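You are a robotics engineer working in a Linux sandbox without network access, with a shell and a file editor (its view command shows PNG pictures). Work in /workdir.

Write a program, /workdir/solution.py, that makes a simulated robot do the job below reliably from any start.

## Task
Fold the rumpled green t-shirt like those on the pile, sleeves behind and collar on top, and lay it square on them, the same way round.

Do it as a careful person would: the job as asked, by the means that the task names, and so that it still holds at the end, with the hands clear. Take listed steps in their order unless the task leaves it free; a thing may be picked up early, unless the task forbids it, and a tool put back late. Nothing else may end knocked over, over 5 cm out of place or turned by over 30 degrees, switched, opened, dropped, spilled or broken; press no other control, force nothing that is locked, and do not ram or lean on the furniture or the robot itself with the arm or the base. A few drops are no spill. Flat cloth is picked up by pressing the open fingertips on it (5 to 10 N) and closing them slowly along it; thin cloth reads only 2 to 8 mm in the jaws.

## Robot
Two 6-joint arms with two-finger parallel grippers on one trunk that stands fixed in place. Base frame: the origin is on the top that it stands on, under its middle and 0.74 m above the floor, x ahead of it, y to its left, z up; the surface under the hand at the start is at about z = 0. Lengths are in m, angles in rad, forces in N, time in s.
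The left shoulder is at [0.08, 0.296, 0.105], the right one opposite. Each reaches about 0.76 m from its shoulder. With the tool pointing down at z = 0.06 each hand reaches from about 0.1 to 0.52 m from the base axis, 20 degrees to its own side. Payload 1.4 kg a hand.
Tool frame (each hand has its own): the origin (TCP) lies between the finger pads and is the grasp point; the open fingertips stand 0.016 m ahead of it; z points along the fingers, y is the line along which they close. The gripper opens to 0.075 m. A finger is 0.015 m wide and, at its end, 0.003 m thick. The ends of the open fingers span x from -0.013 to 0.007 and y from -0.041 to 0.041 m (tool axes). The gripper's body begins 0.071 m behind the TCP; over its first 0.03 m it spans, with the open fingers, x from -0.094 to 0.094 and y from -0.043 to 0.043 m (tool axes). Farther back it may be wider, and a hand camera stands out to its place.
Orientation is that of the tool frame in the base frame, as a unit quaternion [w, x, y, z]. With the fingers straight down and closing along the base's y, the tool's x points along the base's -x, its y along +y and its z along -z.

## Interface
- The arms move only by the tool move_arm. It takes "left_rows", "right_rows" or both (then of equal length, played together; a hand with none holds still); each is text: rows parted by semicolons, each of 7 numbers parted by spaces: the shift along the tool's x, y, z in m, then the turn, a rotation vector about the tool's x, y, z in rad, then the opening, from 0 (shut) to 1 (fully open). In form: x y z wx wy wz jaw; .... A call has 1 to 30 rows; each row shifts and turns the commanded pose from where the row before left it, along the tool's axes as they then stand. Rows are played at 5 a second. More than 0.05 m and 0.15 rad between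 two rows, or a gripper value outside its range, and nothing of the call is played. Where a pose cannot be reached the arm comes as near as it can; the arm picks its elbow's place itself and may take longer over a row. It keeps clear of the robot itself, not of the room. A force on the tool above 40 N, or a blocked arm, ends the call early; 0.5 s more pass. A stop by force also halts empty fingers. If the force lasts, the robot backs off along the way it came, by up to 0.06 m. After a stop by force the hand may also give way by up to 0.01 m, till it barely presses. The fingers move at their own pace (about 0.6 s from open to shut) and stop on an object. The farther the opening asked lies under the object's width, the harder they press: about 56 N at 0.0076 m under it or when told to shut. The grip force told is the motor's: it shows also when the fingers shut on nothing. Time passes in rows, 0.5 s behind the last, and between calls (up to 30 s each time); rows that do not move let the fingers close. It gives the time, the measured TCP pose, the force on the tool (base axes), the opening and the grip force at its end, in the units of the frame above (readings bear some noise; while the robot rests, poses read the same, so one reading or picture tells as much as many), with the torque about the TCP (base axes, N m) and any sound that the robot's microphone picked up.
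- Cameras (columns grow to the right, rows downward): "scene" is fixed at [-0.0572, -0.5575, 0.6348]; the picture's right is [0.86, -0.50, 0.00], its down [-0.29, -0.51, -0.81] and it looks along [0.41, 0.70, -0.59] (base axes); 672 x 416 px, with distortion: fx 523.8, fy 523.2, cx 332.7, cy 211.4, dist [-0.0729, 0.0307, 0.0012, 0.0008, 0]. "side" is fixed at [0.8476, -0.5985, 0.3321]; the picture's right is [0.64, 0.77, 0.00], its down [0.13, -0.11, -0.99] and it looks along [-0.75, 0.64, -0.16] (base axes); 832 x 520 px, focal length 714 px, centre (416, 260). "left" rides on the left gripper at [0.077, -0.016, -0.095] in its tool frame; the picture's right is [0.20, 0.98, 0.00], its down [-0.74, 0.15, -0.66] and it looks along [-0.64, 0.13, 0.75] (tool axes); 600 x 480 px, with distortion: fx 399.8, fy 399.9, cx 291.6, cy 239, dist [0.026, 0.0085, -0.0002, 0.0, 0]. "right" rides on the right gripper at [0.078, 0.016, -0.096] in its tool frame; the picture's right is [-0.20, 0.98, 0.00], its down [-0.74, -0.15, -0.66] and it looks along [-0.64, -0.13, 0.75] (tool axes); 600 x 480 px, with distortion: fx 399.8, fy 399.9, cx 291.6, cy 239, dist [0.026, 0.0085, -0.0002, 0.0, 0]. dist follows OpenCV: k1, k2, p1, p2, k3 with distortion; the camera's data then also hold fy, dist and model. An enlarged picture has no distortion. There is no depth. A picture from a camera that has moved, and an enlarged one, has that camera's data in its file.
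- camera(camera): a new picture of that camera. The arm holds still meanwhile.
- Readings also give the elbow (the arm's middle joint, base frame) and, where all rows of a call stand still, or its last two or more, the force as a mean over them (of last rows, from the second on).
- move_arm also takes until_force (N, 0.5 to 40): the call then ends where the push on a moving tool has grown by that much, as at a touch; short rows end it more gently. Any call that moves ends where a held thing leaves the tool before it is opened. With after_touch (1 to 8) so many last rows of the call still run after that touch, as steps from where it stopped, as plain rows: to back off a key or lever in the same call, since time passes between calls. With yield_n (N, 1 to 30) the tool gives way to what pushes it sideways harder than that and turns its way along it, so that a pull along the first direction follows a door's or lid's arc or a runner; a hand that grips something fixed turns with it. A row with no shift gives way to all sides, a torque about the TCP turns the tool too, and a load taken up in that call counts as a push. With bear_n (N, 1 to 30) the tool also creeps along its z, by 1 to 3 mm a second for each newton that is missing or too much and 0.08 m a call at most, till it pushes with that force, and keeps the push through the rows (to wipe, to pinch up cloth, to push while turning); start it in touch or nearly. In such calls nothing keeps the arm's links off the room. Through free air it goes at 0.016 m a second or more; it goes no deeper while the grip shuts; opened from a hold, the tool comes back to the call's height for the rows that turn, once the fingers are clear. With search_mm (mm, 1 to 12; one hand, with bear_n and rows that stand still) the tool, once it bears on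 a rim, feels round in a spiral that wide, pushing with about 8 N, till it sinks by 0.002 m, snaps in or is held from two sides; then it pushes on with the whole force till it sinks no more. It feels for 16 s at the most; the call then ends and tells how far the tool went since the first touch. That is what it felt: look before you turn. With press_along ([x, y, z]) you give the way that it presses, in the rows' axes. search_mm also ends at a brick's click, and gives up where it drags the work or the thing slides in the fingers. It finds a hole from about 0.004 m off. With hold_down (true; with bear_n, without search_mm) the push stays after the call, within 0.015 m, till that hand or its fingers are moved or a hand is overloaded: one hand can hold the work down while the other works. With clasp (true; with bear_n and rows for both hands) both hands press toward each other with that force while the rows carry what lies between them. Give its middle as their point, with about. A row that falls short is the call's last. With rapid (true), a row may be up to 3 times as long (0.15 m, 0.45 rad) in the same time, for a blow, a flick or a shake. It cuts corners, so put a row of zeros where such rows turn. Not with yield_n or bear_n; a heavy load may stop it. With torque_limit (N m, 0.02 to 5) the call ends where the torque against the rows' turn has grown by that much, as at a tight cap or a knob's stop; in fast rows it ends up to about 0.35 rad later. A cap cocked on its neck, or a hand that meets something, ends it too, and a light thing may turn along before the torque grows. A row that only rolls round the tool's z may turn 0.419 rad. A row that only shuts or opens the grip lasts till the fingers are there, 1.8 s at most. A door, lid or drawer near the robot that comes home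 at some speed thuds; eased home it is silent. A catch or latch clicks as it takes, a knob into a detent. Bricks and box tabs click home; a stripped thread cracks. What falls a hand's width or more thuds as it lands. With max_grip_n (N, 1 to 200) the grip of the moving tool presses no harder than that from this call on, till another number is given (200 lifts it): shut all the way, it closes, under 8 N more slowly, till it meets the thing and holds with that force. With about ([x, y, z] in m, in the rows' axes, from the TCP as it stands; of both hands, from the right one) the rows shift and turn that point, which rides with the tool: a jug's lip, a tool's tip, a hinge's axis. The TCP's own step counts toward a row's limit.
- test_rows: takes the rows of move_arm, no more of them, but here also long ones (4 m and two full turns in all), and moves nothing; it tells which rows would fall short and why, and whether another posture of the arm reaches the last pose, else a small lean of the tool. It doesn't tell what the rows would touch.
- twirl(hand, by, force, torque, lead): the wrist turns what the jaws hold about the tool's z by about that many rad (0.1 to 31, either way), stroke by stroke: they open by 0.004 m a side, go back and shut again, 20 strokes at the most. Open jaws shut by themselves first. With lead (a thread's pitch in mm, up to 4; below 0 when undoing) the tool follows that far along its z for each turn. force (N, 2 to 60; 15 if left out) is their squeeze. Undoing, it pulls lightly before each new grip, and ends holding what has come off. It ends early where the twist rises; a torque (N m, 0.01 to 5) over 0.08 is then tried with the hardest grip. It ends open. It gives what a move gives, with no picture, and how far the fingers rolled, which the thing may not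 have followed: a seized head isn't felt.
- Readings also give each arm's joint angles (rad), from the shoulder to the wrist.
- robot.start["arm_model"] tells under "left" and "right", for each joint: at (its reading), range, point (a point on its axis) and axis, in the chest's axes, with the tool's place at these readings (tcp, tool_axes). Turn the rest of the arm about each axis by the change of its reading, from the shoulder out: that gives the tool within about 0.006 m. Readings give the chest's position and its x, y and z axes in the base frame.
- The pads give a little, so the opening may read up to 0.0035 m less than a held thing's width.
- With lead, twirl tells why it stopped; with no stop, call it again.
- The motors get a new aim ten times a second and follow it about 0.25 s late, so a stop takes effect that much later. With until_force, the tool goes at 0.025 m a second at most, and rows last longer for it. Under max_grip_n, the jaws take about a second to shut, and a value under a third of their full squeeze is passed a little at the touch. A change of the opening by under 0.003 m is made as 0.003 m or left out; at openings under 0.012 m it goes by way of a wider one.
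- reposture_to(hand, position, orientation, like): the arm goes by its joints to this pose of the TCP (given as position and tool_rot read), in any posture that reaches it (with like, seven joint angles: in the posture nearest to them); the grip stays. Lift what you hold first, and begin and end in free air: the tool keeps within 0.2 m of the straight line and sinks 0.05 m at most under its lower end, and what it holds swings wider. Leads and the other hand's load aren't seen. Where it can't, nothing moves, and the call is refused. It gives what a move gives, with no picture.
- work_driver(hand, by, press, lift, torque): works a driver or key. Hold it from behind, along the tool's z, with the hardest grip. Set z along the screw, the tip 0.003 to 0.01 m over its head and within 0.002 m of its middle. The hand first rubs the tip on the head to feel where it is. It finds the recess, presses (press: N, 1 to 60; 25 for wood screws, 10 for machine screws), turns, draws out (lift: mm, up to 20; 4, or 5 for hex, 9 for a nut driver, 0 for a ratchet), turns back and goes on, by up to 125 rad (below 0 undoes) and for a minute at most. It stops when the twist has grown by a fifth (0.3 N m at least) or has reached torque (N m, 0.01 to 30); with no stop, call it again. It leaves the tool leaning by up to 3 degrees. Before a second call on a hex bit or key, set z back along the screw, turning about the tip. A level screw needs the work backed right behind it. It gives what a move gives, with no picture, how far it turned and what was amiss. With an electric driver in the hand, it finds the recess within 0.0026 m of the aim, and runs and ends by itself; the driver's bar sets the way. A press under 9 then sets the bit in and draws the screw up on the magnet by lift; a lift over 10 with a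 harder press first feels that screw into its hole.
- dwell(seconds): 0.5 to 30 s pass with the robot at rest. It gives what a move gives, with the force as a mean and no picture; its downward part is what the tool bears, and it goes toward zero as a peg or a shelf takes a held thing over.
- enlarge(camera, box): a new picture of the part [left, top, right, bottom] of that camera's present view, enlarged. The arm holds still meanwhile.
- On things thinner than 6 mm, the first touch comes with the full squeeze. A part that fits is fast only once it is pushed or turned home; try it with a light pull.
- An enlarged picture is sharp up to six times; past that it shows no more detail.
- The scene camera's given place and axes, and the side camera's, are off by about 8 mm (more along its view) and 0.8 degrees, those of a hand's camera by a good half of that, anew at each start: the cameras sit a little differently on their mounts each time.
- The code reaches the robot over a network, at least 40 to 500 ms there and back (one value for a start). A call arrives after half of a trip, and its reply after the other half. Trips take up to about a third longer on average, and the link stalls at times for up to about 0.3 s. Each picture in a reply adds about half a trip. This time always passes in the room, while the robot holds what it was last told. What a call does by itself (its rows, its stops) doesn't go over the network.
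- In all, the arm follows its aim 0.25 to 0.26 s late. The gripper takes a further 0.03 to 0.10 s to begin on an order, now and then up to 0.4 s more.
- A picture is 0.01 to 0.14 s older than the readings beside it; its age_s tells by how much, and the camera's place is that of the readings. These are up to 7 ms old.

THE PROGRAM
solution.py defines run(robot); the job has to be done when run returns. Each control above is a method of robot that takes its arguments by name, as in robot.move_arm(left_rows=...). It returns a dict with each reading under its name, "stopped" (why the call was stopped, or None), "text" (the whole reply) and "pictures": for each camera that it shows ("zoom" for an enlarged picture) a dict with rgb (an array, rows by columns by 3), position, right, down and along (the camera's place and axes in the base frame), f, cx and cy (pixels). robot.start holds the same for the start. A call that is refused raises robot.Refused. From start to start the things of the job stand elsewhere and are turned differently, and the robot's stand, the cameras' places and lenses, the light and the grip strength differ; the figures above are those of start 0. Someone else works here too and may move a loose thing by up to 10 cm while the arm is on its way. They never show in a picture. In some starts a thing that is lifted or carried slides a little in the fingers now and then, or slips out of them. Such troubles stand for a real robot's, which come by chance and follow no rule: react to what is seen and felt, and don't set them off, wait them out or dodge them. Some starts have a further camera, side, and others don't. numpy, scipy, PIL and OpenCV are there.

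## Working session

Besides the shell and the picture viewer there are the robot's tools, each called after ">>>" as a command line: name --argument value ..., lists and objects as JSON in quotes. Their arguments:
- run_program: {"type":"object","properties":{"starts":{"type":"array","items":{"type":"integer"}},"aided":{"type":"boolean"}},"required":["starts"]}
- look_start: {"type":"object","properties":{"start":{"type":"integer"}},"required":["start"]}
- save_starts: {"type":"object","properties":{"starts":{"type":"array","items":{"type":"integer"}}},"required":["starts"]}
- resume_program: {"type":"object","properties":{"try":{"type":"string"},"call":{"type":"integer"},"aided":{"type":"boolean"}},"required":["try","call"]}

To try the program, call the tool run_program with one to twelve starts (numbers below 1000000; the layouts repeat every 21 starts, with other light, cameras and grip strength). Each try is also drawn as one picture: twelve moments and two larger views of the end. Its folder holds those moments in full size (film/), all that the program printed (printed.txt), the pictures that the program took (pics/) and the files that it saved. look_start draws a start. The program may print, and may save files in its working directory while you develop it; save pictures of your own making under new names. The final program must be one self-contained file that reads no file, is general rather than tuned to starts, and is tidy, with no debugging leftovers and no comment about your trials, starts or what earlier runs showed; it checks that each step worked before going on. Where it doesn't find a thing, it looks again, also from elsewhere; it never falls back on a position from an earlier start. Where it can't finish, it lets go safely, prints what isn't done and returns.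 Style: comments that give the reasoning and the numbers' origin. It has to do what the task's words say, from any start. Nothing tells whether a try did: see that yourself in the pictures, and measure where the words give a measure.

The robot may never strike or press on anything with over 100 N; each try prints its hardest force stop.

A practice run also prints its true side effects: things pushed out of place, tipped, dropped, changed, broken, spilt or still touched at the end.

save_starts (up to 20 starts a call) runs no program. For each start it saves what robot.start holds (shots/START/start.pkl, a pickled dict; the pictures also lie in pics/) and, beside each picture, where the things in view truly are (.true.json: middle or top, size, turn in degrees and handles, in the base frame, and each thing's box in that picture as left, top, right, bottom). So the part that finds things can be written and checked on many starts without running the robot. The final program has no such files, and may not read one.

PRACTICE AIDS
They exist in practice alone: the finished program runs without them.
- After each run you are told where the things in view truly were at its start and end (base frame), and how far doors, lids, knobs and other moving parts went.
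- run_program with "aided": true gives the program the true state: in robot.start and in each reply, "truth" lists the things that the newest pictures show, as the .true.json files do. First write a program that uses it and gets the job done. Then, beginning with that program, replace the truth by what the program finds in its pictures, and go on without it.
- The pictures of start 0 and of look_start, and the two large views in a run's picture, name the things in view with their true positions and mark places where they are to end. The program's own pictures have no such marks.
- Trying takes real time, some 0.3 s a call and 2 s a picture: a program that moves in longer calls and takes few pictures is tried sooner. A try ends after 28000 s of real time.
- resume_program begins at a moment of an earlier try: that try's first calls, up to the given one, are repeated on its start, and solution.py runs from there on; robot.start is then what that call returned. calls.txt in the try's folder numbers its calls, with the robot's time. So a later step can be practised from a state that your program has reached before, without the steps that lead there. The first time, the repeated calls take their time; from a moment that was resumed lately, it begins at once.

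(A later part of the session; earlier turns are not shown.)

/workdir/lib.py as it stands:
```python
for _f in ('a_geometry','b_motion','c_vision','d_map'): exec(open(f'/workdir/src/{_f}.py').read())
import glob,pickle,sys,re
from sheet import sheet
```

```bash
cd /workdir && cat src/a_geometry.py src/b_motion.py
```

```text
import re

import cv2
import numpy as np
from scipy import ndimage
from scipy.spatial import cKDTree
from scipy.spatial.transform import Rotation

HANDS = ("left", "right")
SIDE = {"left": 1, "right": -1}
UP = np.array([0.0, 0.0, 1.0])
TIP = 0.016        # the fingertips stand this far ahead of the TCP
FULL_GAP = 0.075   # the gripper's whole opening


class Trouble(Exception):
    """A step did not work out."""


# ---------------------------------------------------------------- geometry

def vec(*numbers):
    return np.array(numbers, float)


def turn(rotvec):
    return cv2.Rodrigues(np.array(rotvec, float))[0]


def rotvec(matrix):
    return Rotation.from_matrix(matrix).as_rotvec()


def along(degrees):
    """The level unit vector with this heading."""
    return vec(np.cos(np.radians(degrees)), np.sin(np.radians(degrees)), 0)


def heading(v):
    return np.degrees(np.arctan2(v[1], v[0]))


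def wrap(degrees):
    return (degrees + 180) % 360 - 180


def tool(yaw, lean=0.0, toward=0.0):
    """Fingers down, closing across the heading `yaw`; then the tips lean toward a heading."""
    down = turn(np.radians(yaw) * UP) @ np.diag([-1.0, 1.0, -1.0])
    return turn(np.radians(lean) * along(toward - 90)) @ down


class Arm:
    """One arm's kinematics, from the model that the robot gives."""

    MOVING = [0, 1, 3, 4, 5, 6]   # the third of the seven readings belongs to no joint

    def __init__(self, model, chest):
        self.rest = np.array(model["at"])[self.MOVING]
        self.points = np.array(model["point"])[self.MOVING] + chest
        axes = np.array(model["axis"])[self.MOVING]
        self.axes = axes / np.linalg.norm(axes, axis=1, keepdims=True)
        self.tcp = np.array(model["tcp"]) + chest
        self.tool_axes = Rotation.from_matrix(np.array(model["tool_axes"]).T).as_matrix()
        # The margin keeps a trailing or sagging arm off its joints' ends.
        self.low, self.high = (np.array(model["range"])[self.MOVING] + [0.06, -0.06]).T
        # The elbow is straight at 0.24 rad; near there the arm stalls and misreads forces.
        self.low[2] = 0.62
        self.foot = self.points[0] * [1, 1, 0]
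        self.offset = np.zeros(6)   # true joint angles less the readings
        self.mount = np.zeros(6)    # the camera's true turn and shift on its mount

    def chain(self, q):
        """The tool's place and axes, and each joint's place and axis."""
        rot, shift, points, axes = np.eye(3), np.zeros(3), [], []
        for point, axis, angle in zip(self.points, self.axes, q - self.rest):
            points.append(rot @ point + shift)
            axes.append(rot @ axis)
            step = turn(axis * angle)
            shift = rot @ (point - step @ point) + shift
            rot = rot @ step
        return rot @ self.tcp + shift, rot @ self.tool_axes, np.array(points), np.array(axes)

    def pose(self, q):
        return self.chain(q)[:2]

    def within_reach(self, tip, axes):
        """The axes, leaned outward as far as a high or far place demands."""
        out = (tip - self.foot) * [1, 1, 0]
        reach = np.linalg.norm(out)
        lean = np.arctan2(axes[:, 2] @ out / reach, -axes[2, 2])
        # Seen from the side the arm is two links of 0.26 m from a shoulder at (0.02, 0.105),
        # and the fingertips hang 0.257 m under the wrist and 0.044 m nearer in.
        for need in np.arange(lean, max(lean, np.pi / 2) + 0.005, 0.01):
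            wrist = complex(reach - 0.02, tip[2] - 0.105) + complex(0.044, 0.257) * np.exp(1j * need)
            if abs(wrist) < 0.49 and np.angle(wrist) - np.arccos(abs(wrist) / 0.52) < need + 0.07:
                break
        return turn((need - lean) * np.cross(out / reach, UP)) @ axes

    def reaches(self, tip, axes):
        return np.allclose(self.within_reach(tip, axes), axes)

    def level(self, tip, yaw, lean):
        """A pose with both fingertips equally high: it leans only about their closing line."""
        outward = np.sign(along(yaw) @ (tip - self.foot))
        for more in range(50):
            axes = tool(yaw, lean + outward * more, yaw)
            if self.reaches(tip, axes):
                break
        return tip, axes

    def solve(self, tip, axes, q):
        """True joint angles for the fingertips' pose, from the guess q; the lean gives way."""
        axes = self.within_reach(tip, axes)
        place = tip - TIP * axes[:, 2]
        weight = 0.02   # m per rad: the place counts far more than the lean
        low, high = self.low + self.offset, self.high + self.offset
        q = np.clip(q, low, high)
        for _ in range(40):
            p, rot, points, hinges = self.chain(q)
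            error = np.r_[place - p, weight * rotvec(axes @ rot.T)]
            jacobian = np.r_[np.cross(hinges, p - points).T, weight * hinges.T]
            free = np.ones(6, bool)
            for _ in range(3):
                j = jacobian * free
                step = np.linalg.solve(j.T @ j + 2e-5 * np.eye(6), j.T @ error)
                stuck = ((q <= low) & (step < 0)) | ((q >= high) & (step > 0))
                if not stuck.any():
                    break
                free &= ~stuck
            size = np.abs(step).max()
            q = np.clip(q + step * 0.3 / max(size, 0.3), low, high)
            if size < 1e-3:
                break
        return q


# ---------------------------------------------------------------- moving

def raised(poses, by):
    return {h: (tip + by * UP, axes) for h, (tip, axes) in poses.items()}


class Hands:
    """Moves the fingertips in true coordinates, through the robot's relative rows."""

    def __init__(self, robot):
        self.robot, self.now = robot, robot.start
        chest = np.array(self.now["chest position"])
        self.arms = {h: Arm(self.now["arm_model"][h], chest) for h in HANDS}
        # Rows count along the commanded axes, so these are tracked; the commanded place is
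        # taken from the reading at each call, which cancels the soft joints' sag.
        self.aimed = {h: self.read_pose(h)[1] for h in HANDS}
        self.jaw = {h: 1.0 for h in HANDS}

    def readings(self, hand):
        return np.array(self.now[hand + "_joint angles"])[Arm.MOVING]

    def joints(self, hand):
        return self.readings(hand) + self.arms[hand].offset

    def read_pose(self, hand):
        w, x, y, z = self.now[hand + "_tool_rot"]
        return np.array(self.now[hand + "_position"]), Rotation.from_quat([x, y, z, w]).as_matrix()

    def pose(self, hand):
        """The fingertips' true place and the tool's true axes."""
        place, axes = self.arms[hand].pose(self.joints(hand))
        return place + TIP * axes[:, 2], axes

    def gap(self, hand):
        return self.now[hand + "_finger_gap"]

    def call(self, rows, **options):
        """One call of move_arm; a stop leaves the command where the tool is."""
        self.now = self.robot.move_arm(**options, **{
            h + "_rows": ";".join(" ".join(f"{x:.5f}" for x in row) for row in rows[h])
            for h in rows})
        short = [float(x) for x in re.findall(r"short by ([0-9.]+) m", self.now["text"])]
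        if self.now["stopped"] or max(short, default=0) > 0.02:
            self.aimed.update({h: self.read_pose(h)[1] for h in rows})
            raise Trouble(self.now["stopped"] or "a pose was out of reach")

    def play(self, paths, **options):
        """Play equally long lists of true joint angles, in rows of under 0.05 m and 0.15 rad."""
        last = {h: (self.read_pose(h)[0], self.aimed[h]) for h in paths}
        rows = {h: [] for h in paths}
        for step in zip(*paths.values()):
            goal = {h: self.arms[h].pose(q - self.arms[h].offset) for h, q in zip(paths, step)}
            shift = {h: goal[h][0] - last[h][0] for h in paths}
            swing = {h: rotvec(last[h][1].T @ goal[h][1]) for h in paths}
            parts = 1 + int(max(max(np.linalg.norm(shift[h]) / 0.049,
                                    np.linalg.norm(swing[h]) / 0.148) for h in paths))
            for h in paths:
                rows[h] += [[*(shift[h] @ last[h][1] @ turn(swing[h] * k / parts) / parts),
                             *(swing[h] / parts), self.jaw[h]] for k in range(parts)]
            last = goal
        self.aimed.update({h: last[h][1] for h in paths})
        for first in range(0, len(next(iter(rows.values()))), 30):
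            self.call({h: rows[h][first:first + 30] for h in rows}, **options)

    def move(self, *waypoints, pace=0.04, **options):
        """Straight lines through waypoints {hand: (fingertips, axes)}, pace metres a row."""
        last = {h: self.pose(h) for h in waypoints[0]}
        paths = {h: [self.joints(h)] for h in last}
        for goal in waypoints:
            swing = {h: rotvec(last[h][1].T @ goal[h][1]) for h in last}
            steps = 1 + int(max(max(np.linalg.norm(goal[h][0] - last[h][0]) / pace,
                                    np.linalg.norm(swing[h]) / 0.13) for h in last))
            for share in np.arange(1, steps + 1) / steps:
                for h in last:
                    axes = last[h][1] @ turn(swing[h] * share)
                    tip = last[h][0] + (goal[h][0] - last[h][0]) * share
                    paths[h].append(self.arms[h].solve(tip, axes, paths[h][-1]))
            last = goal
        self.play({h: path[1:] for h, path in paths.items()}, **options)

    def swing(self, goals):
        """Go to true joint angles {hand: q} by the joints, which never meets a joint's end."""
        steps = 1
        for h, q in goals.items():
            poses = [self.arms[h].pose(a) for a in np.linspace(self.joints(h), q, 9)]
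            steps = max([steps] + [8 * max(np.linalg.norm(a[0] - b[0]) / 0.046,
                                           np.linalg.norm(rotvec(a[1].T @ b[1])) / 0.14)
                                   for a, b in zip(poses, poses[1:])])
        self.play({h: np.linspace(self.joints(h), q, int(steps) + 2)[1:] for h, q in goals.items()})

    def swing_to(self, goals):
        """Go to poses {hand: (fingertips, axes)} by the joints."""
        self.swing({h: self.arms[h].solve(tip, axes, self.guess(h, tip, axes))
                    for h, (tip, axes) in goals.items()})

    def guess(self, hand, tip, axes):
        """Of a few plain postures that face the place, the one whose tool is turned most alike."""
        arm = self.arms[hand]
        postures = [vec(0, 0, 1.6, 1.3, 1.57, roll) for roll in (-1.6, -0.8, 0, 0.8, 1.6)]
        for q in postures:
            q[0] = np.radians(heading(tip - arm.foot)) * arm.axes[0, 2]
        return min(postures, key=lambda q: np.linalg.norm(rotvec(arm.pose(q)[1].T @ axes)))

    def settle(self, goals):
        """Friction leaves the tool some millimetres short: add what is missing, twice at most."""
        for _ in range(2):
            if all(np.linalg.norm(self.pose(h)[0] - tip) < 0.003 for h, (tip, _) in goals.items()):
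                return
            self.move(goals)

    def rise(self, hands, by):
        self.move(raised({h: self.pose(h) for h in hands}, by))

    def stand(self, hands, rows=1, **options):
        self.call({h: [[0, 0, 0, 0, 0, 0, self.jaw[h]]] * rows for h in hands}, **options)

    def set_jaws(self, hands, gap):
        """The jaws go to this gap in the next move."""
        self.jaw.update({h: gap / FULL_GAP for h in hands})

    def bearing(self, hand, force):
        """The options of move_arm that keep the hand pressing straight down."""
        return {"bear_n": force, "press_along": [float(x) for x in -UP @ self.aimed[hand]]}

    def press(self, hand, z, force):
        """Creep down from just above the level z until the fingertips bear on what lies there."""
        for _ in range(9):
            before = self.pose(hand)[0][2]
            self.stand([hand], 4, **self.bearing(hand, force))
            if before - 0.002 < self.pose(hand)[0][2] < z + 0.02:
                return
        raise Trouble("the fingers did not come to rest where they should")

    def picture(self, hand):
        return self.readings(hand), self.robot.camera(camera=hand)["pictures"][hand]

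    def view(self, hand):
        return View(self.arms[hand], *self.picture(hand))
```

```bash
cd /workdir && cat src/c_vision.py src/d_map.py
```

```text
# ---------------------------------------------------------------- seeing

CLOTH_Z = 0.003   # the outline of two flat layers of cloth lies about this high


def tint_of(rgb):
    """Green less red as a share of all light: shadows and exposure do not change it."""
    smooth = cv2.GaussianBlur(rgb.astype(np.float32), (0, 0), 0.8)
    return (smooth[..., 1] - smooth[..., 0]) / (smooth.sum(2) + 20)


def own_hand(pictures):
    """The pixels that are dark and not green in most of a hand's pictures: its open gripper."""
    votes = 0
    for picture in pictures:
        level = cv2.GaussianBlur(picture["rgb"].max(2), (0, 0), 1)
        votes += (level < 0.62 * np.percentile(level, 80)) & (tint_of(picture["rgb"]) < 0.03)
    parts = ndimage.label(ndimage.binary_opening(votes > 0.7 * len(pictures)))[0]
    return ndimage.binary_fill_holes(np.isin(parts, parts[-1][parts[-1] > 0]))


class View:
    """A hand camera's picture, sorted into green cloth, bare table and the rest."""

    def __init__(self, arm, readings, picture):
        self.arm, self.readings, self.rgb = arm, readings, picture["rgb"]
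        self.lens = np.array([[picture["f"], 0, picture["cx"]],
                              [0, picture.get("fy", picture["f"]), picture["cy"]], [0, 0, 1]])
        self.dist = np.array(picture.get("dist", np.zeros(5)), float)
        self.play = np.zeros(6)   # this posture's own turn and shift, from the joints' slack
        p, rot = arm.pose(readings)
        axes = np.array([picture["right"], picture["down"], picture["along"]]).T
        self.axes_on_tool = rot.T @ Rotation.from_matrix(axes).as_matrix()
        self.place_on_tool = rot.T @ (np.array(picture["position"]) - p)

        tint = tint_of(self.rgb)
        clearance = ndimage.distance_transform_edt(~arm.in_picture)
        self.clear = clearance > 4
        self.cloth = ndimage.binary_opening((tint > 0.03) & self.clear, iterations=2)
        self.cloth = ndimage.binary_fill_holes(self.cloth)   # the print belongs to the cloth
        self.table = ndimage.binary_opening((tint < -0.035) & self.clear) & ~self.cloth

        edge = self.cloth & ~ndimage.binary_erosion(self.cloth, border_value=1)
        edge &= (ndimage.distance_transform_edt(~self.table) < 4.5) & (clearance > 8)
        rows, cols = (a[::4] for a in np.nonzero(edge))
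        blur = cv2.GaussianBlur(self.cloth.astype(np.float32), (0, 0), 3)
        inward = np.stack([g[rows, cols] for g in np.gradient(blur)[::-1]], 1)
        inward /= np.linalg.norm(inward, axis=1, keepdims=True) + 1e-9
        pixels = np.c_[cols, rows].astype(float)
        self.edge_rays = self.rays(pixels)
        self.tangent_rays = self.rays(pixels + inward[:, ::-1] * [1, -1])

    def fingertip_miss(self, mount):
        """How many pixels the two fingertips are seen from where this mount would show them."""
        tips = vec([0.007, -0.039, TIP], [0.007, 0.039, TIP]) - self.place_on_tool
        rows, cols = np.nonzero(self.arm.in_picture)
        seen = []
        for u, v in self._pixels(tips @ self.axes_on_tool):
            near = np.hypot(cols - u, rows - v) < 60
            top = near & (rows < rows[near].min() + 4)
            seen.append([cols[top].mean(), rows[top].min()])
        shown = self._pixels((tips - mount[3:]) @ turn(mount[:3]) @ self.axes_on_tool)
        return (shown - seen).ravel()

    def _pixels(self, seen):
        depth = np.maximum(seen[..., 2], 1e-3)
        x, y = seen[..., 0] / depth, seen[..., 1] / depth
        k1, k2, p1, p2, k3 = self.dist
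        r2 = np.minimum(x * x + y * y, 2.0)
        scale = 1 + r2 * (k1 + r2 * (k2 + r2 * k3))
        x, y = (x * scale + 2 * p1 * x * y + p2 * (r2 + 2 * x * x),
                y * scale + p1 * (r2 + 2 * y * y) + 2 * p2 * x * y)
        return np.stack([x, y], -1) * np.diag(self.lens)[:2] + self.lens[:2, 2]

    def rays(self, pixels):
        if len(pixels) == 0:
            return np.zeros((0, 3))
        flat = cv2.undistortPoints(pixels[:, None], self.lens, self.dist)[:, 0]
        return np.c_[flat, np.ones(len(flat))]

    def camera(self):
        """The camera's true place and axes, as well as they are known."""
        p, rot = self.arm.pose(self.readings + self.arm.offset)
        p, rot = p + self.play[3:], turn(self.play[:3]) @ rot
        return (p + rot @ (self.place_on_tool + self.arm.mount[3:]),
                rot @ turn(self.arm.mount[:3]) @ self.axes_on_tool)

    def project(self, points):
        place, axes = self.camera()
        return self._pixels((points - place) @ axes)

    def outline(self, z=CLOTH_Z):
        """The cloth's edge cast on the level z: points and their unit normals."""
        place, axes = self.camera()
        cast = []
        for rays in (self.edge_rays, self.tangent_rays):
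            way = rays @ axes.T
            cast.append(place + way * (z - place[2]) / np.minimum(way[:, 2:], -1e-3))
        normals = np.cross(cast[1] - cast[0], UP)
        return cast[0], normals / (np.linalg.norm(normals, axis=1, keepdims=True) + 1e-12)


def pair_up(points, normals, others, other_normals, reach):
    """Indices of outline points that lie within reach of each other and face the same way."""
    if len(points) == 0 or len(others) == 0:
        return np.zeros(0, int), np.zeros(0, int)
    tree = cKDTree(np.c_[others, reach * other_normals])
    distance, nearest = tree.query(np.c_[points, reach * normals])
    near = np.flatnonzero(distance < reach)
    return near, nearest[near]


def calibrate(views):
    """Find the joints' offsets and the cameras' mounts that make all views' outlines agree.

    Returns for each view the share of its outline that other views confirm within 4 mm.
    """
    arms = list(dict.fromkeys(view.arm for view in views))
    first_play = 12 * len(arms)
    # What to expect: joints 2 degrees off, mounts 0.5 degrees and 3 mm, as the robot's
    # description has it; a posture's own slack is a fraction of that.
    spread = np.r_[np.tile([0.04] * 6 + [0.008] * 3 + [0.004] * 3, len(arms)),
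                   np.tile([0.008] * 3 + [0.002] * 3, len(views))]
    x = np.zeros(len(spread))
    for reach in np.r_[np.geomspace(0.08, 0.004, 14), 0.004, 0.004]:
        for i, arm in enumerate(arms):
            arm.offset, arm.mount = x[12 * i:12 * i + 6], x[12 * i + 6:12 * i + 12]
        outlines, slopes = [], []
        prior = np.diag(spread ** -2)
        for k, view in enumerate(views):
            own = slice(first_play + 6 * k, first_play + 6 * k + 6)
            view.play = x[own]
            tcp, rot, joints, hinges = view.arm.chain(view.readings + view.arm.offset)
            place = view.camera()[0]
            # How the camera turns and shifts with each unknown.
            motion = np.zeros((6, len(x)))
            i = 12 * arms.index(view.arm)
            motion[:, i:i + 6] = np.r_[hinges.T, np.cross(hinges, place - joints).T]
            motion[:3, i + 6:i + 9] = motion[3:, i + 9:i + 12] = rot
            motion[:, own] = np.eye(6)
            motion[3:, own][:, :3] = np.cross(np.eye(3), place - tcp).T
            # The fingertips themselves are only some millimetres off.
            tip = np.zeros((3, len(x)))
            tip[:, i:i + 6] = np.cross(hinges, tcp - joints).T
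            prior += tip.T @ tip / (0.008 ** 2 * len(views))
            points, normals = view.outline()
            ray = points - place
            # A ray's foot slides along the ray to stay on the table.
            felt = normals - UP * ((normals * ray).sum(1) / ray[:, 2])[:, None]
            outlines.append((points, normals))
            slopes.append(np.c_[np.cross(ray, felt), felt] @ motion)
        normal, gradient = prior, prior @ x
        for i, arm in enumerate(arms):
            view = next(view for view in views if view.arm is arm)
            miss = view.fingertip_miss(arm.mount)
            slope = np.zeros((4, len(x)))
            for k, nudge in enumerate(1e-4 * np.eye(6)):
                slope[:, 12 * i + 6 + k] = (view.fingertip_miss(arm.mount + nudge) - miss) / 1e-4
            normal += slope.T @ slope / 2 ** 2   # a tip is found to 2 pixels
            gradient += slope.T @ miss / 2 ** 2
        confirmed = [np.zeros(len(points), bool) for points, _ in outlines]
        for a, b in zip(*np.triu_indices(len(views), 1)):
            i, j = pair_up(*outlines[a], *outlines[b], reach)
            miss = ((outlines[a][0][i] - outlines[b][0][j]) * outlines[b][1][j]).sum(1)
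            # Neighbouring points err alike, so each counts for little.
            weight = 0.3 / len(views) / ((reach / 4) ** 2 + miss ** 2)
            slope = slopes[a][i] - slopes[b][j]
            normal += slope.T @ (slope * weight[:, None])
            gradient += slope.T @ (miss * weight)
            confirmed[a][i] = confirmed[b][j] = True
        x = x - np.linalg.solve(normal, gradient)
    return np.array([c.mean() if len(c) else 0.0 for c in confirmed])


CELL = 0.002                  # the map's grain
MAP_X, MAP_Y = (-0.06, 0.80), (-0.72, 0.52)   # all that the arms reach


class Map:
    """Views merged on the level z, as seen from straight above."""

    def __init__(self, views, z=CLOTH_Z):
        x, y = np.meshgrid(np.arange(*MAP_X, CELL), np.arange(*MAP_Y, CELL), indexing="ij")
        self.points = np.stack([x, y, np.full_like(x, z)], -1)
        cloth, table = np.zeros((2, *x.shape), bool)
        colour, weights = np.zeros((*x.shape, 3)), np.zeros(x.shape)
        for view in views:
            pixels = view.project(self.points).astype(np.float32)
            layers = np.dstack([view.cloth, view.table, view.clear]).astype(np.float32)
            layers = cv2.remap(layers, pixels, None, cv2.INTER_LINEAR) > 0.5
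            cloth |= layers[..., 0]
            table |= layers[..., 1]
            # The steepest view of a spot shows it best.
            ray = self.points - view.camera()[0]
            weight = layers[..., 2] * (ray[..., 2] ** 2 / (ray ** 2).sum(-1)) ** 8
            colour += cv2.remap(view.rgb, pixels, None, cv2.INTER_LINEAR) * weight[..., None]
            weights += weight
        self.rgb = (colour / (weights[..., None] + 1e-30)).astype(np.uint8)
        self.table = table
        # What stands up hides the table behind it from one view, but not from another.
        self.cloth = ndimage.binary_fill_holes(ndimage.binary_opening(cloth & ~table, iterations=2))

    def pieces(self):
        """The masks of the pieces of cloth over 100 cm2, the largest first."""
        labels, count = ndimage.label(self.cloth)
        masks = [labels == k for k in 1 + np.argsort(-np.bincount(labels.ravel())[1:])[:4]]
        return [m for m in masks if m.sum() * CELL ** 2 > 0.01]

    def largest(self):
        pieces = self.pieces()
        if not pieces:
            raise Trouble("no cloth is in sight")
        return pieces[0]

    def outline(self, mask):
        """The points of the mask's outline, anticlockwise, one every CELL."""
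        found = cv2.findContours(mask.astype(np.uint8), cv2.RETR_EXTERNAL, cv2.CHAIN_APPROX_NONE)
        cols, rows = max(found[0], key=len)[:, 0].T
        line = ndimage.gaussian_filter1d(self.points[rows, cols, :2], 1.5, axis=0, mode="wrap")
        line = line @ [1, 1j]
        if (np.conj(line) * np.roll(line, -1)).imag.sum() < 0:
            line = line[::-1]
        line = evenly(np.r_[line, line[0]])
        return np.c_[line.real, line.imag, np.zeros(len(line))]

    def differs(self, newer, point):
        """Whether a newer map shows the cloth's edge elsewhere within 0.09 m of the point."""
        # Folds that stand up seem to shift between views, and most of all over the table.
        gone = newer.table & ndimage.binary_erosion(self.cloth, iterations=8)
        come = newer.cloth & ndimage.binary_erosion(self.table, iterations=18)
        near = np.linalg.norm(self.points - point, axis=-1) < 0.09
        log("differs", (gone & near).sum(), (come & near).sum(), ((newer.table | newer.cloth) & near).sum()) #DEV
        return ((gone | come) & near).sum() * CELL ** 2 > 0.0008


def evenly(line):
    """A line of complex numbers, sampled once every CELL."""
    length = np.r_[0, np.cumsum(np.abs(np.diff(line)))]
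    return np.interp(np.arange(0, length[-1], CELL), length, line)


class Frame:
    """A place and a heading on the table; frame(s, t) lies s ahead of it and t to its left."""

    def __init__(self, origin, yaw):
        self.origin, self.yaw = vec(origin[0], origin[1], 0), yaw

    def __call__(self, s, t=0.0, z=0.0):
        return self.origin + s * along(self.yaw) + t * along(self.yaw + 90) + z * UP

    def local(self, points):
        return (points - self.origin) @ turn(np.radians(self.yaw) * UP)

    def near(self, other, metres, degrees):
        return (np.linalg.norm(self.origin - other.origin) < metres
                and abs(wrap(self.yaw - other.yaw)) < degrees)


def match(outline, corners, accept=lambda frame: True):
    """Where a stretch of the outline runs most like the line through corners [(s, t), ...].

    Returns the frame of those corners and the mean miss.
    """
    shape = evenly(np.array(corners) @ [1, 1j])
    line = outline @ [1, 1j, 0]
    stretches = line[(np.arange(len(line))[:, None] + np.arange(len(shape))) % len(line)]
    centred = stretches - stretches.mean(1, keepdims=True)
    spin = np.exp(1j * np.angle(centred @ np.conj(shape - shape.mean())))
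    miss = np.abs(centred - spin[:, None] * (shape - shape.mean())).mean(1)
    for k in np.argsort(miss):
        origin = stretches[k].mean() - spin[k] * shape.mean()
        frame = Frame((origin.real, origin.imag), np.degrees(np.angle(spin[k])))
        if accept(frame):
            return frame, miss[k]
    return None, np.inf
```

```bash
cd /workdir && cat src/e_shapes.py src/dev.py src/z_dev.py maps.py res.py
```

```text
# ---------------------------------------------------------------- the shirt and its pile

# The things' own measures. On the shirt, s runs toward the collar and t to the left of that.
HALF_WIDTH = 0.16                                          # of the shirt's body
PILE_LENGTH, PILE_WIDTH, PILE_TOP = 0.229, 0.189, 0.042
# The outline from a collar peak along the shoulder and round the sleeve to the armpit.
SHOULDER = [(0, 0), (-0.009, 0.007), (-0.040, 0.0975), (-0.097, 0.203), (-0.186, 0.154),
            (-0.175, 0.118)]


class Lay:
    """How the shirt lies once it has been laid lengthwise, flat or halved.

    Its frame is at the middle of the straight end, the hem or the fold, and faces the collar.
    """

    def __init__(self, scene):
        outline = scene.outline(scene.largest())
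        self.halved = np.ptp(FLAT.local(outline)[:, 0]) < 0.33
        sides = 0.03 if self.halved else 0.16   # how far the sides run before a sleeve hides them
        corners = [(sides, HALF_WIDTH), (0, HALF_WIDTH), (0, -HALF_WIDTH), (sides, -HALF_WIDTH)]
        frame, self.miss = match(outline, corners, lambda found: found.near(FLAT, 0.3, 25))
        if self.miss > 0.014:
            raise Trouble("the shirt does not lie as it was laid")
        if self.halved:   # the fold's corners are rounded: its middle part tells the direction
            s, t, _ = frame.local(outline).T
            end = (s < 0.03) & (np.abs(t) < HALF_WIDTH - 0.03)
            slope, ahead = np.polyfit(t[end], s[end], 1)
            frame = Frame(frame(ahead), frame.yaw - np.degrees(slope))
        self.frame, self.outline = frame, frame.local(outline)
        self.length = np.mean([self.reach(side * 0.052, 0.025) for side in (1, -1)])   # the collar's peaks
        log('lay', frame.origin.round(3), round(frame.yaw, 1), round(self.miss, 4), round(self.length, 3), [self.reach(t).round(3) for t in (.099, .052, 0, -.052, -.099)]) #DEV

    def reach(self, t, spread=0.004):
        """How far ahead the cloth reaches on the line t."""
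        return self.outline[np.abs(self.outline[:, 1] - t) < spread, 0].max(initial=0)


def flat_fault(scene):
    """Under 1 if the shirt lies flat; a pleat shows as a narrow or crooked body."""
    try:
        lay = Lay(scene)
    except Trouble:
        return np.inf
    say('flat', round(lay.miss, 4), round(lay.length, 3)) #DEV
    return np.inf if lay.halved else lay.miss / FLAT_MISS
FLAT_MISS = 0.004


def half_fault(scene):
    """Under 1 if the shirt lies halved, with a straight fold and about the pile's length."""
    try:
        lay = Lay(scene)
    except Trouble:
        return np.inf
    say('half', round(lay.miss, 4), round(lay.length, 3)) #DEV
    return max(lay.miss / 0.008, abs(lay.length - 0.222) / 0.02)


def find_shoulders(scene):
    """Where to take the shirt: 0.02 m inside each shoulder line, 0.13 m from the middle."""
    outline = scene.outline(scene.largest())
    left, left_miss = match(outline, SHOULDER)
    right, right_miss = match(outline, [(s, -t) for s, t in SHOULDER[::-1]])
    points = {"left": left(-0.059, 0.08), "right": right(-0.059, -0.08)}
    span = np.linalg.norm(points["left"] - points["right"])
    log("shoulders", left_miss, right_miss, span, heading(points["left"] - points["right"]) - 90) #DEV
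    if max(left_miss, right_miss) < 0.004 and 0.15 < span < 0.28:
        return points
    lay = Lay(scene)   # once laid, the sleeves are drawn in, but the hem tells where the shoulders are
    return {h: lay.frame(lay.reach(SIDE[h] * 0.125) - 0.024, SIDE[h] * 0.125) for h in HANDS}


def find_rectangle(outline, near_yaw=None):
    """The frame and size of a roughly rectangular outline, by the middle parts of its sides."""
    centre, size, angle = cv2.minAreaRect(outline[:, :2].astype(np.float32))
    frame = Frame(centre, angle + 90 * (size[1] > size[0]) if near_yaw is None else near_yaw)
    for _ in range(4):
        reaches, slopes = [], []
        for side in range(4):
            out, across, _ = Frame(frame.origin, frame.yaw + 90 * side).local(outline).T
            middle = (out > 0) & (np.abs(across) < 0.6 * np.abs(across).max())
            slope, reach = np.polyfit(across[middle], out[middle], 1)
            reaches.append(reach)
            slopes.append(slope)
        ahead, left, behind, right = reaches
        frame = Frame(frame((ahead - behind) / 2, (left - right) / 2),
                      wrap(frame.yaw - np.degrees(np.arctan(np.mean(slopes)))))
    return frame, ahead + behind, left + right


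def print_of(scene, piece):
    """The points of the white print on a piece of cloth: nearly twice as red as the green."""
    inner = ndimage.binary_erosion(piece, iterations=4)
    red = scene.rgb[..., 0].astype(float)
    return scene.points[inner & (red > 1.8 * np.median(red[inner]))]

# ---- development only
import time, pickle, glob, json
say=_print=print; _LOG=[]
def log(*a):
    if not _LOG: _LOG.append(open('log.txt','w'))
    _print(*a,file=_LOG[0],flush=True)
class Spy:
    def __init__(s,r):
        s.r=r; s.start=r.start; s.n=0; s.Refused=r.Refused; s.truth=None; s.tl=''; s.pl=''
    def __getattr__(s,name):
        def f(**kw):
            t=time.time(); L=getattr(s.r,name)(**kw); s.n+=1
            if 'clock' in L:
                hs=[h for h in HANDS if h+'_rows' in kw]; n=kw[hs[0]+'_rows'].count(';')+1 if hs else 0
                o={k:v for k,v in kw.items() if 'rows' not in k and k!='press_along'}
                log(f"[{s.n}] {time.time()-t:.0f}s t={L['clock']} n={n} {o or ''} {(L['stopped'] or '')[:90]}",*[f"| {h[0]} {(s.H.pose(h)[0]*1e3).round().astype(int) if 0 else (true_tip(s.H,L,h)*1e3).round().astype(int)} F{np.round(L[h+'_wrist_force']).astype(int)} g{L[h+'_finger_gap']*1e3:.1f}/{L[h+'_grasp_force']:.0f}" for h in hs])
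                for l in L['text'].split('\n'):
                    if not l.startswith(('left_','right_','chest','clock','stopped')) and 'joints allow' not in l and 'so far' not in l: log('     >>',l[:250])
                e=np.array(L['left_elbow'])
                if e[1]-e[0]>0.45: log('     !! left elbow',e)
            if 'truth' in L:
                T=L['truth']; T=T['things'] if isinstance(T,dict) else T
                for th in T:
                    if th['name']=='green t-shirt': s.truth=th; s.tl=f"c {(np.array(th['corners'])*1e3).round().astype(int).tolist()} own {(np.array(th['own_corners'])*1e3).round().astype(int).tolist()} neck {(np.array(th['neck'])*1e3).round().astype(int).tolist()} open {th['lies_open']} top {th['top_z']} mid {(np.array(th['centre'])*1e3).round().astype(int).tolist()}"
                ps=[t for t in T if t['name'].startswith('folded')]
                if ps: t=max(ps,key=lambda t:t['centre'][2]); s.pl=f" pile {[round(t['centre'][0]*1e3),round(t['centre'][1]*1e3),t['yaw']]}" if t['centre'][2]>0.02 else s.pl
            return L
        return f
def true_tip(H,L,h):
    p,R=H.arms[h].pose(np.array(L[h+'_joint angles'])[Arm.MOVING]+H.arms[h].offset); return p+TIP*R[:,2]
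def snap(H,cams,tag):
    for c in cams.split():
        if c=='side' and 'side' not in H.robot.start.get('pictures',{}): continue
        p=H.robot.camera(camera=c)['pictures'][c]; cv2.imwrite(f'p_{H.robot.n:03d}_{c}_{tag}.jpg',p['rgb'][...,::-1])
    log('   ',tag,H.robot.tl+H.robot.pl)
def draw(H,m,tag,marks=(),lines=()):
    im=np.ascontiguousarray(m.rgb[...,::-1]); k=2; im=cv2.resize(im,None,fx=k,fy=k,interpolation=cv2.INTER_CUBIC)
    px=lambda p:(int(((p[1]-MAP_Y[0])/CELL+0.5)*k),int(((p[0]-MAP_X[0])/CELL+0.5)*k))
    for x in np.arange(0,0.8,0.1):
        for y in np.arange(-0.7,0.51,0.1): cv2.circle(im,px((x,y)),1,(255,255,0),-1)
    for p in marks: cv2.circle(im,px(p),4,(0,0,255),-1)
    for l in lines: cv2.polylines(im,[np.array([px(p) for p in l])],False,(0,255,255),1,cv2.LINE_AA)
    cv2.imwrite(f'm_{H.robot.n:03d}_{tag}.jpg',im[::-1,::-1]); log('   ',tag,H.robot.tl+H.robot.pl)
def which_start(robot):
    p=robot.start['pictures']['scene']['position']
    for f in glob.glob('/workdir/shots/*/pics/000_scene.json'):
        if np.abs(np.array(json.load(open(f))['position'])-p).max()<1e-3: return int(f.split('/')[3])
    return -1

def save_state(J,**kw):
    H=J.hands; kw={k:(('F',v.origin,v.yaw) if isinstance(v,Frame) else v) for k,v in kw.items()}
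    pickle.dump(dict(arms={h:a.__dict__ for h,a in H.arms.items()},aimed=H.aimed,jaw=H.jaw,now={k:v for k,v in H.now.items() if k not in('pictures','truth')},kw=kw),open(f'state_{H.robot.n}.pkl','wb')); say('state',H.robot.n)
def load_state(robot,f):
    D=pickle.load(open(f,'rb')); robot=Spy(robot); robot.start=pickle.load(open('/workdir/shots/2/start.pkl','rb')); J=Job(robot); H=robot.H=J.hands
    for h in HANDS: H.arms[h].__dict__.update(D['arms'][h])
    H.aimed,H.jaw,H.now=D['aimed'],D['jaw'],D['now']
    return J,{k:(Frame(*v[1:]) if isinstance(v,tuple) and isinstance(v[0],str) else v) for k,v in D['kw'].items()}
def resume_state(robot):
    """find the saved state that fits robot.start (a hand picture or readings) and the variant for it"""
    best=None
    for f in glob.glob('/workdir/runs/*/state_*.pkl'):
        n=pickle.load(open(f,'rb'))['now']
        if 'left_position' in robot.start: d=sum(np.abs(np.array(n[h+'_position'])-robot.start[h+'_position']).sum() for h in HANDS)
        else:
            h,p=next(iter(robot.start['pictures'].items())); w,x,y,z=n[h+'_tool_rot']
            d=np.linalg.norm(np.array(n[h+'_position'])+Rotation.from_quat([x,y,z,w]).apply([.0775,-.016*SIDE[h],-.0955])-p['position'])
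        if best is None or d<best[0]: best=(d,f)
    J,kw=load_state(robot,best[1]); key=best[1].split('/')[3]
    V=json.load(open('/workdir/variants.json')); v={**V.get('all',{}),**V.get(key,{})}
    say(key,round(best[0],4),v)
    return J,kw,v

def box(F,l=0.229,w=0.189): return [F(a*l/2,b*w/2) for a,b in ((1,1),(1,-1),(-1,-1),(-1,1),(1,1))]
PAT = 0
def inspect(J, P, tag='end', z=0.052):
    H = J.hands; H.jaw['right'] = 1.0
    H.swing({'right': overhead(H.arms['right'], P.origin + 0.03 * along(heading(P.origin - H.arms['right'].foot))), 'left': PARK}); v = H.view('right')
    draw(H, Map([v], z), tag, [], [box(P)])
    if tag == 'home': return
    H.swing({'right': vec(-0.9, -0.3, 1.6, 1.4, 1.4, 0.6)}); snap(H, 'scene', tag)
    H.swing_to({'right': (P(-0.19, 0, 0.12), tool(P.yaw - 30, 45, P.yaw))}); snap(H, 'right', tag)
    H.rise(['right'], 0.08)
def pat(J, P):
    H = J.hands; H.jaw['right'] = 1.0; way = []
    for t in (-0.07, 0.07, 0):
        for s in (-0.055, -0.02, 0.04):
            T = lambda z: {'right': H.arms['right'].level(P(s, t, PILE_TOP + z), P.yaw - 90, 10)}
            way += [T(0.07), T(0.012), T(0.012), T(0.07)]
    H.swing_to(raised(way[0], 0.05)); H.move(*way, pace=0.03); H.rise(['right'], 0.06)
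def run(robot):
    robot = Spy(robot); J = Job(robot); H = robot.H = J.hands; k = which_start(robot)
    V = json.load(open('/workdir/variants.json')); v = {**V.get('all', {}), **V.get(str(k), {})}; say(v); globals().update(v)
    try: J.work()
    except Exception as e:
        import traceback; say('TROUBLE', traceback.format_exc()[-600:]); snap(H, 'scene', 'trouble')
"""maps.py RUN tags(comma) cols w : cropped maps / photos, per start"""
from lib import *
runs=sorted([r for x in sys.argv[1].split(',') for r in glob.glob(f'runs/{x}*')],key=lambda r:(r[5:8],int(re.findall(r'start(\d+)',r)[0])))
ims=[];lab=[]
for r in runs:
    for tag in sys.argv[2].split(','):
        for f in sorted(glob.glob(f'{r}/{tag[0]}_*{tag[1:]}.jpg')):
            im=cv2.imread(f)
            if tag[0]=='m':
                g=(im[...,1].astype(int)-im[...,2]>12).astype(np.uint8); g=cv2.morphologyEx(g,cv2.MORPH_OPEN,np.ones((7,7)))
                n,l,st,c=cv2.connectedComponentsWithStats(g); k=1+st[1:,4].argmax() if n>1 else 0
                if 'half' in tag: k=1+np.where(st[1:,4]>8000,c[1:,0],1e9).argmin()
                h=180 if re.search('end|pile|pack',tag) else 290; cx,cy=int(st[k,0]+st[k,2]/2),int(st[k,1]+st[k,3]/2)
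                im=cv2.getRectSubPix(im,(2*h,int(2*h*(0.55 if 'strip' in tag and len(sys.argv)>5 else 1))),(cx,cy))
            ims.append(im); lab.append(r[5:].replace('start','s')+' '+f.split('/')[-1][6:-4])
sheet(ims,'v/a.png',int(sys.argv[3]),int(sys.argv[4]),lab); print(len(ims))
"""res.py RUN [tag]: truth of the shirt in the true pile frame (mm)"""
import sys,glob,re,ast,numpy as np,json
tag=sys.argv[2] if len(sys.argv)>2 else 'end'
for r in sorted([r for x in sys.argv[1].split(',') for r in glob.glob(f'runs/{x}*')],key=lambda r:(r[5:8],int(re.findall(r'start(\d+)',r)[0]))):
    P=open(r+'/printed.txt').read(); L=open(r+'/log.txt').read()
    m=re.findall(rf'    {tag} c (\[.*?\]\]) own (\[.*?\]\]) neck (\[.*?\]) open (\S+) top (\S+)(?: mid (\[.*?\]) pile (\[.*?\]))?',L)
    if not m: continue
    m=m[-1]
    if m[6]: x,y,yaw=ast.literal_eval(m[6])
    else: (x,y,_),yaw=ast.literal_eval(re.findall(r'pile \[.*?\] \S+ (\[.*\])',P)[-1])[0]; x*=1e3;y*=1e3
    f=lambda p:(complex(p[0]-x,p[1]-y)*np.exp(-1j*np.radians(yaw+90)))
    S=lambda p:f'({f(p).real:4.0f},{f(p).imag:4.0f},{p[2]-42:3d})'
    C=sorted(ast.literal_eval(m[0]),key=lambda p:np.angle(f(p))); O=ast.literal_eval(m[1])
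    print(f'{r[5:]:12}','C',*[S(p) for p in C],'hem',*[S(p) for p in O[:2]],'cuff',*[S(p) for p in O[2:]],'neck',S(ast.literal_eval(m[2])),'top',round(float(m[4])*1e3)-42,'mid',S(ast.literal_eval(m[5])) if m[5] else '',m[3])
```

```bash
cd /workdir && python res.py 032 end; echo; python res.py 032 pat; echo; python res.py 032 home; python maps.py 032 m_end,m_pat,m_home 5 300
```

```text
032_start0   C (-136, -89, 13) (  71,-107, 13) (  89,  88, 12) (-112,  82, 21) hem (  73,  59,  4) (  49, -10,  3) cuff (  -6,   5,  1) (   5, -22, 16) neck (  80, -10,  3) top 32 mid ( -25,  -7, 12) 0.3
032_start2   C ( -98,-112, 29) (  92,-104,  5) (  89,  80,  6) (-109,  89, 14) hem (  61,  39, 10) (  79, -48,  1) cuff (   4,  11,  1) (  16,  15,  3) neck (  90, -16,  5) top 40 mid ( -14,  -6, 13) 0.3
032_start3   C (-112,-111, 16) (  73,-105, 10) (  83,  81, 23) (-119,  70, 28) hem (  66,  45,  1) (  50, -23,  1) cuff ( -24,   0,  0) (  17,  29,  1) neck (  90,  -8,  2) top 39 mid ( -23,  -9, 13) 0.3
032_start4   C (-107, -82, 12) (  92, -93, 17) (  84,  96, 19) (-107, 102,  2) hem (  80,  34,  1) (  56, -24,  1) cuff (   7,   2,  1) (  -8,  -9, 13) neck (  98,  -4,  1) top 45 mid ( -16,   0, 14) 0.31
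032_start5   C ( -90, -98, 22) ( 107,-104, -3) (  96,  75, 19) (-112,  69, 32) hem ( 103,  43, 12) ( 102, -33,  1) cuff (  15,  14,  1) (   3,  27,  7) neck (  82, -15, 17) top 42 mid (  -9,  -4, 15) 0.29
032_start8   C (-106,-105,  1) (  78,-114,  6) (  81,  92, 27) (-116,  85, 37) hem (  75,  46,  1) (  68, -40,  1) cuff (   6,   5,  1) (  13,   9,  1) neck (  93,  -1,  2) top 43 mid ( -19,  -1, 13) 0.32
032_start12  C (-115, -87, 30) (  80,-109,  8) (  83,  95, 30) (-108,  84, 35) hem (  64,  41,  5) (  79, -46,  1) cuff (   2,  14,  1) (  26,  18,  2) neck (  92,  -1,  4) top 42 mid ( -15,   2, 14) 0.3
032_start13  C (-115, -81, 22) (  79,-107,  0) (  89,  93, 11) (-102,  94,  6) hem (  97,  49,  3) (  72, -44,  1) cuff (  24, -36,  0) (  -2,   1,  1) neck (  87,  13,  7) top 40 mid ( -17,  -2, 12) 0.32

032_start0   C (-135, -95, 20) (  75,-107, 19) (  87,  87,  9) (-111,  82, 17) hem (  72,  58,  3) (  48, -11,  2) cuff (  -6,   1,  1) (   6, -26,  9) neck (  82, -12,  3) top 29 mid ( -25,  -9, 10) 0.31
032_start3   C (-120,-107,  7) (  79,-101, 16) (  81,  83, 15) (-118,  70, 24) hem (  66,  45,  1) (  50, -23,  1) cuff ( -23,  -2,  0) (  17,  29,  1) neck (  89,  -8,  2) top 32 mid ( -23,  -9, 11) 0.3
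032_start4   C (-108, -83,  7) (  89, -97, 12) (  85,  97, 14) (-107, 103,  0) hem (  80,  34,  1) (  56, -24,  1) cuff (   7,   2,  1) (  -6, -11,  9) neck (  99,  -7,  1) top 35 mid ( -16,  -1, 11) 0.32

032_start0   C (-137,-108,  7) (  74,-117, 12) (  82,  76,  7) (-116,  70, 18) hem (  68,  49,  2) (  46, -20,  2) cuff (  -8,  -6,  0) (   3, -35,  9) neck (  79, -20,  3) top 29 mid ( -29, -20,  9) 0.3
032_start2   C ( -91,-129,  3) (  92,-112,  1) (  84,  76,  8) (-105,  91, 16) hem (  58,  35, 10) (  75, -51,  1) cuff (   1,   6,  1) (  15,  12,  3) neck (  89, -25,  5) top 37 mid ( -16, -16,  9) 0.3
032_start3   C (-116,-113,  2) (  80, -96, 18) (  72,  91, 22) (-106,  84, 13) hem (  67,  45,  1) (  45, -18,  1) cuff ( -24,  -2,  1) (  16,  32,  0) neck (  88,  -8,  3) top 33 mid ( -23,  -7, 11) 0.29
032_start4   C (-109, -85,  7) (  89,-100, 11) (  88,  88, 12) (-107, 102,  2) hem (  80,  30,  1) (  56, -27,  1) cuff (   7,  -1,  1) (  -7, -14,  9) neck (  99, -10,  1) top 35 mid ( -17,  -3, 11) 0.31
032_start5   C ( -88,-103, 20) ( 109,-107, -6) ( 101,  71,  7) (-112,  59, 35) hem ( 105,  40, 11) ( 103, -36,  1) cuff (  17,  10,  1) (   3,  22,  5) neck (  84, -19, 17) top 42 mid (  -8,  -9, 14) 0.28
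032_start8   C (-107,-107, -1) (  79,-116,  3) (  76,  92, 14) (-113,  87, 28) hem (  74,  45,  1) (  68, -42,  1) cuff (   6,   3,  1) (  13,   6,  1) neck (  92,  -2,  2) top 42 mid ( -19,  -4, 12) 0.32
032_start12  C (-115, -91, 29) (  81,-113,  6) (  73, 101, 16) (-101,  86, 16) hem (  62,  35,  3) (  81, -48,  1) cuff (   4,  12,  1) (  26,  15,  1) neck (  95,  -6,  5) top 41 mid ( -13,  -3, 13) 0.29
032_start13  C (-114, -81, 22) (  80,-108, -3) (  89,  89,  4) (-101,  94,  6) hem (  98,  49,  2) (  72, -45,  1) cuff (  25, -37,  0) (  -2,   0,  1) neck (  88,  11,  7) top 40 mid ( -16,  -3, 12) 0.32
19
```

View /workdir/v/a.png

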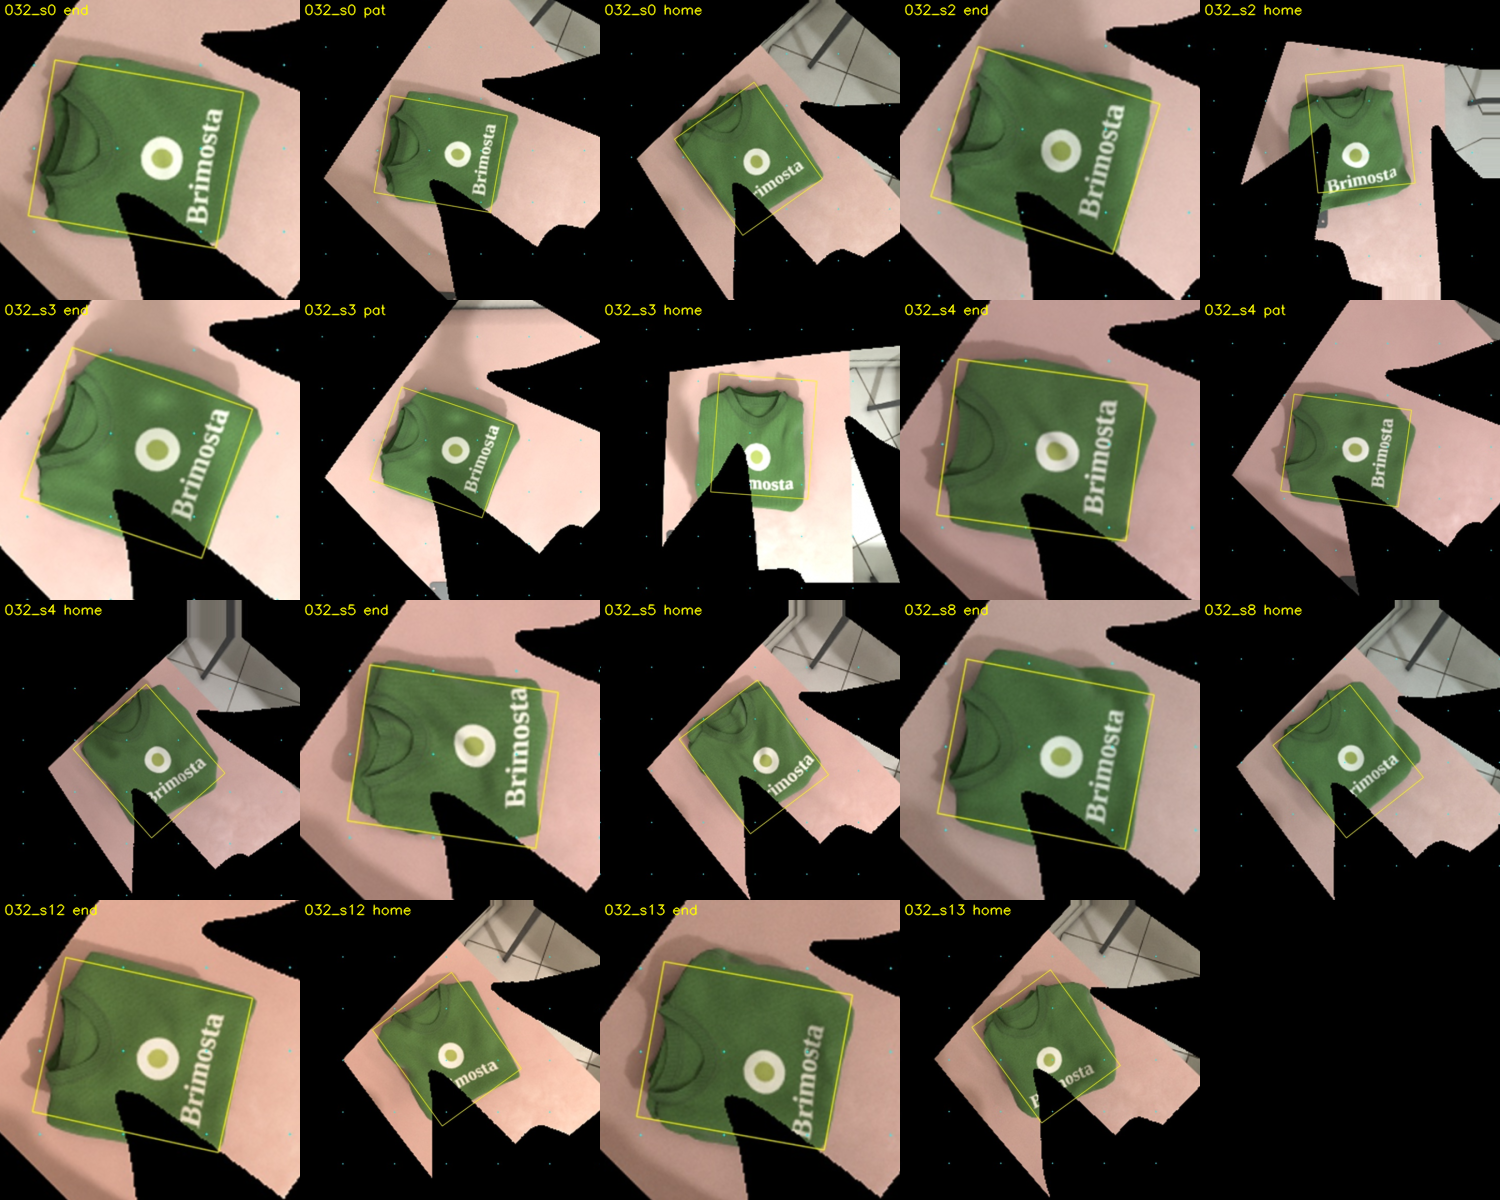

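```bash
cd /workdir && python maps.py 032_start0,032_start1,032_start7,032_start10,032_start2 mpile 6 250; for s in 0 1 7 10 2; do grep -H "^pile" runs/032_start$s/log.txt; done
```

```text
25
runs/032_start0/log.txt:pile [ 0.497 -0.326  0.   ] 35 0.191 0.168 818
runs/032_start0/log.txt:pile [ 0.394 -0.223  0.   ] 86 0.209 0.173 1022
runs/032_start0/log.txt:pile [ 0.394 -0.222  0.   ] 80 0.209 0.174 1024
runs/032_start1/log.txt:pile [ 0.509 -0.299  0.   ] 38 0.183 0.164 818
runs/032_start7/log.txt:pile [ 0.525 -0.297  0.   ] 35 0.181 0.164 881
runs/032_start10/log.txt:pile [ 0.31  -0.423  0.   ] -9 0.187 0.168 830
runs/032_start10/log.txt:pile [ 0.358 -0.258  0.   ] 57 0.208 0.164 1003
runs/032_start10/log.txt:pile [ 0.373 -0.228  0.   ] 50 0.195 0.166 795
runs/032_start10/log.txt:pile [ 0.381 -0.236  0.   ] 62 0.208 0.164 903
runs/032_start10/log.txt:pile [ 0.382 -0.233  0.   ] 63 0.208 0.167 939
runs/032_start2/log.txt:pile [ 0.246 -0.483  0.   ] 6 0.209 0.159 942
runs/032_start2/log.txt:pile [ 0.369 -0.233  0.   ] 68 0.208 0.162 939
runs/032_start2/log.txt:pile [ 0.375 -0.228  0.   ] 72 0.207 0.168 1010
```

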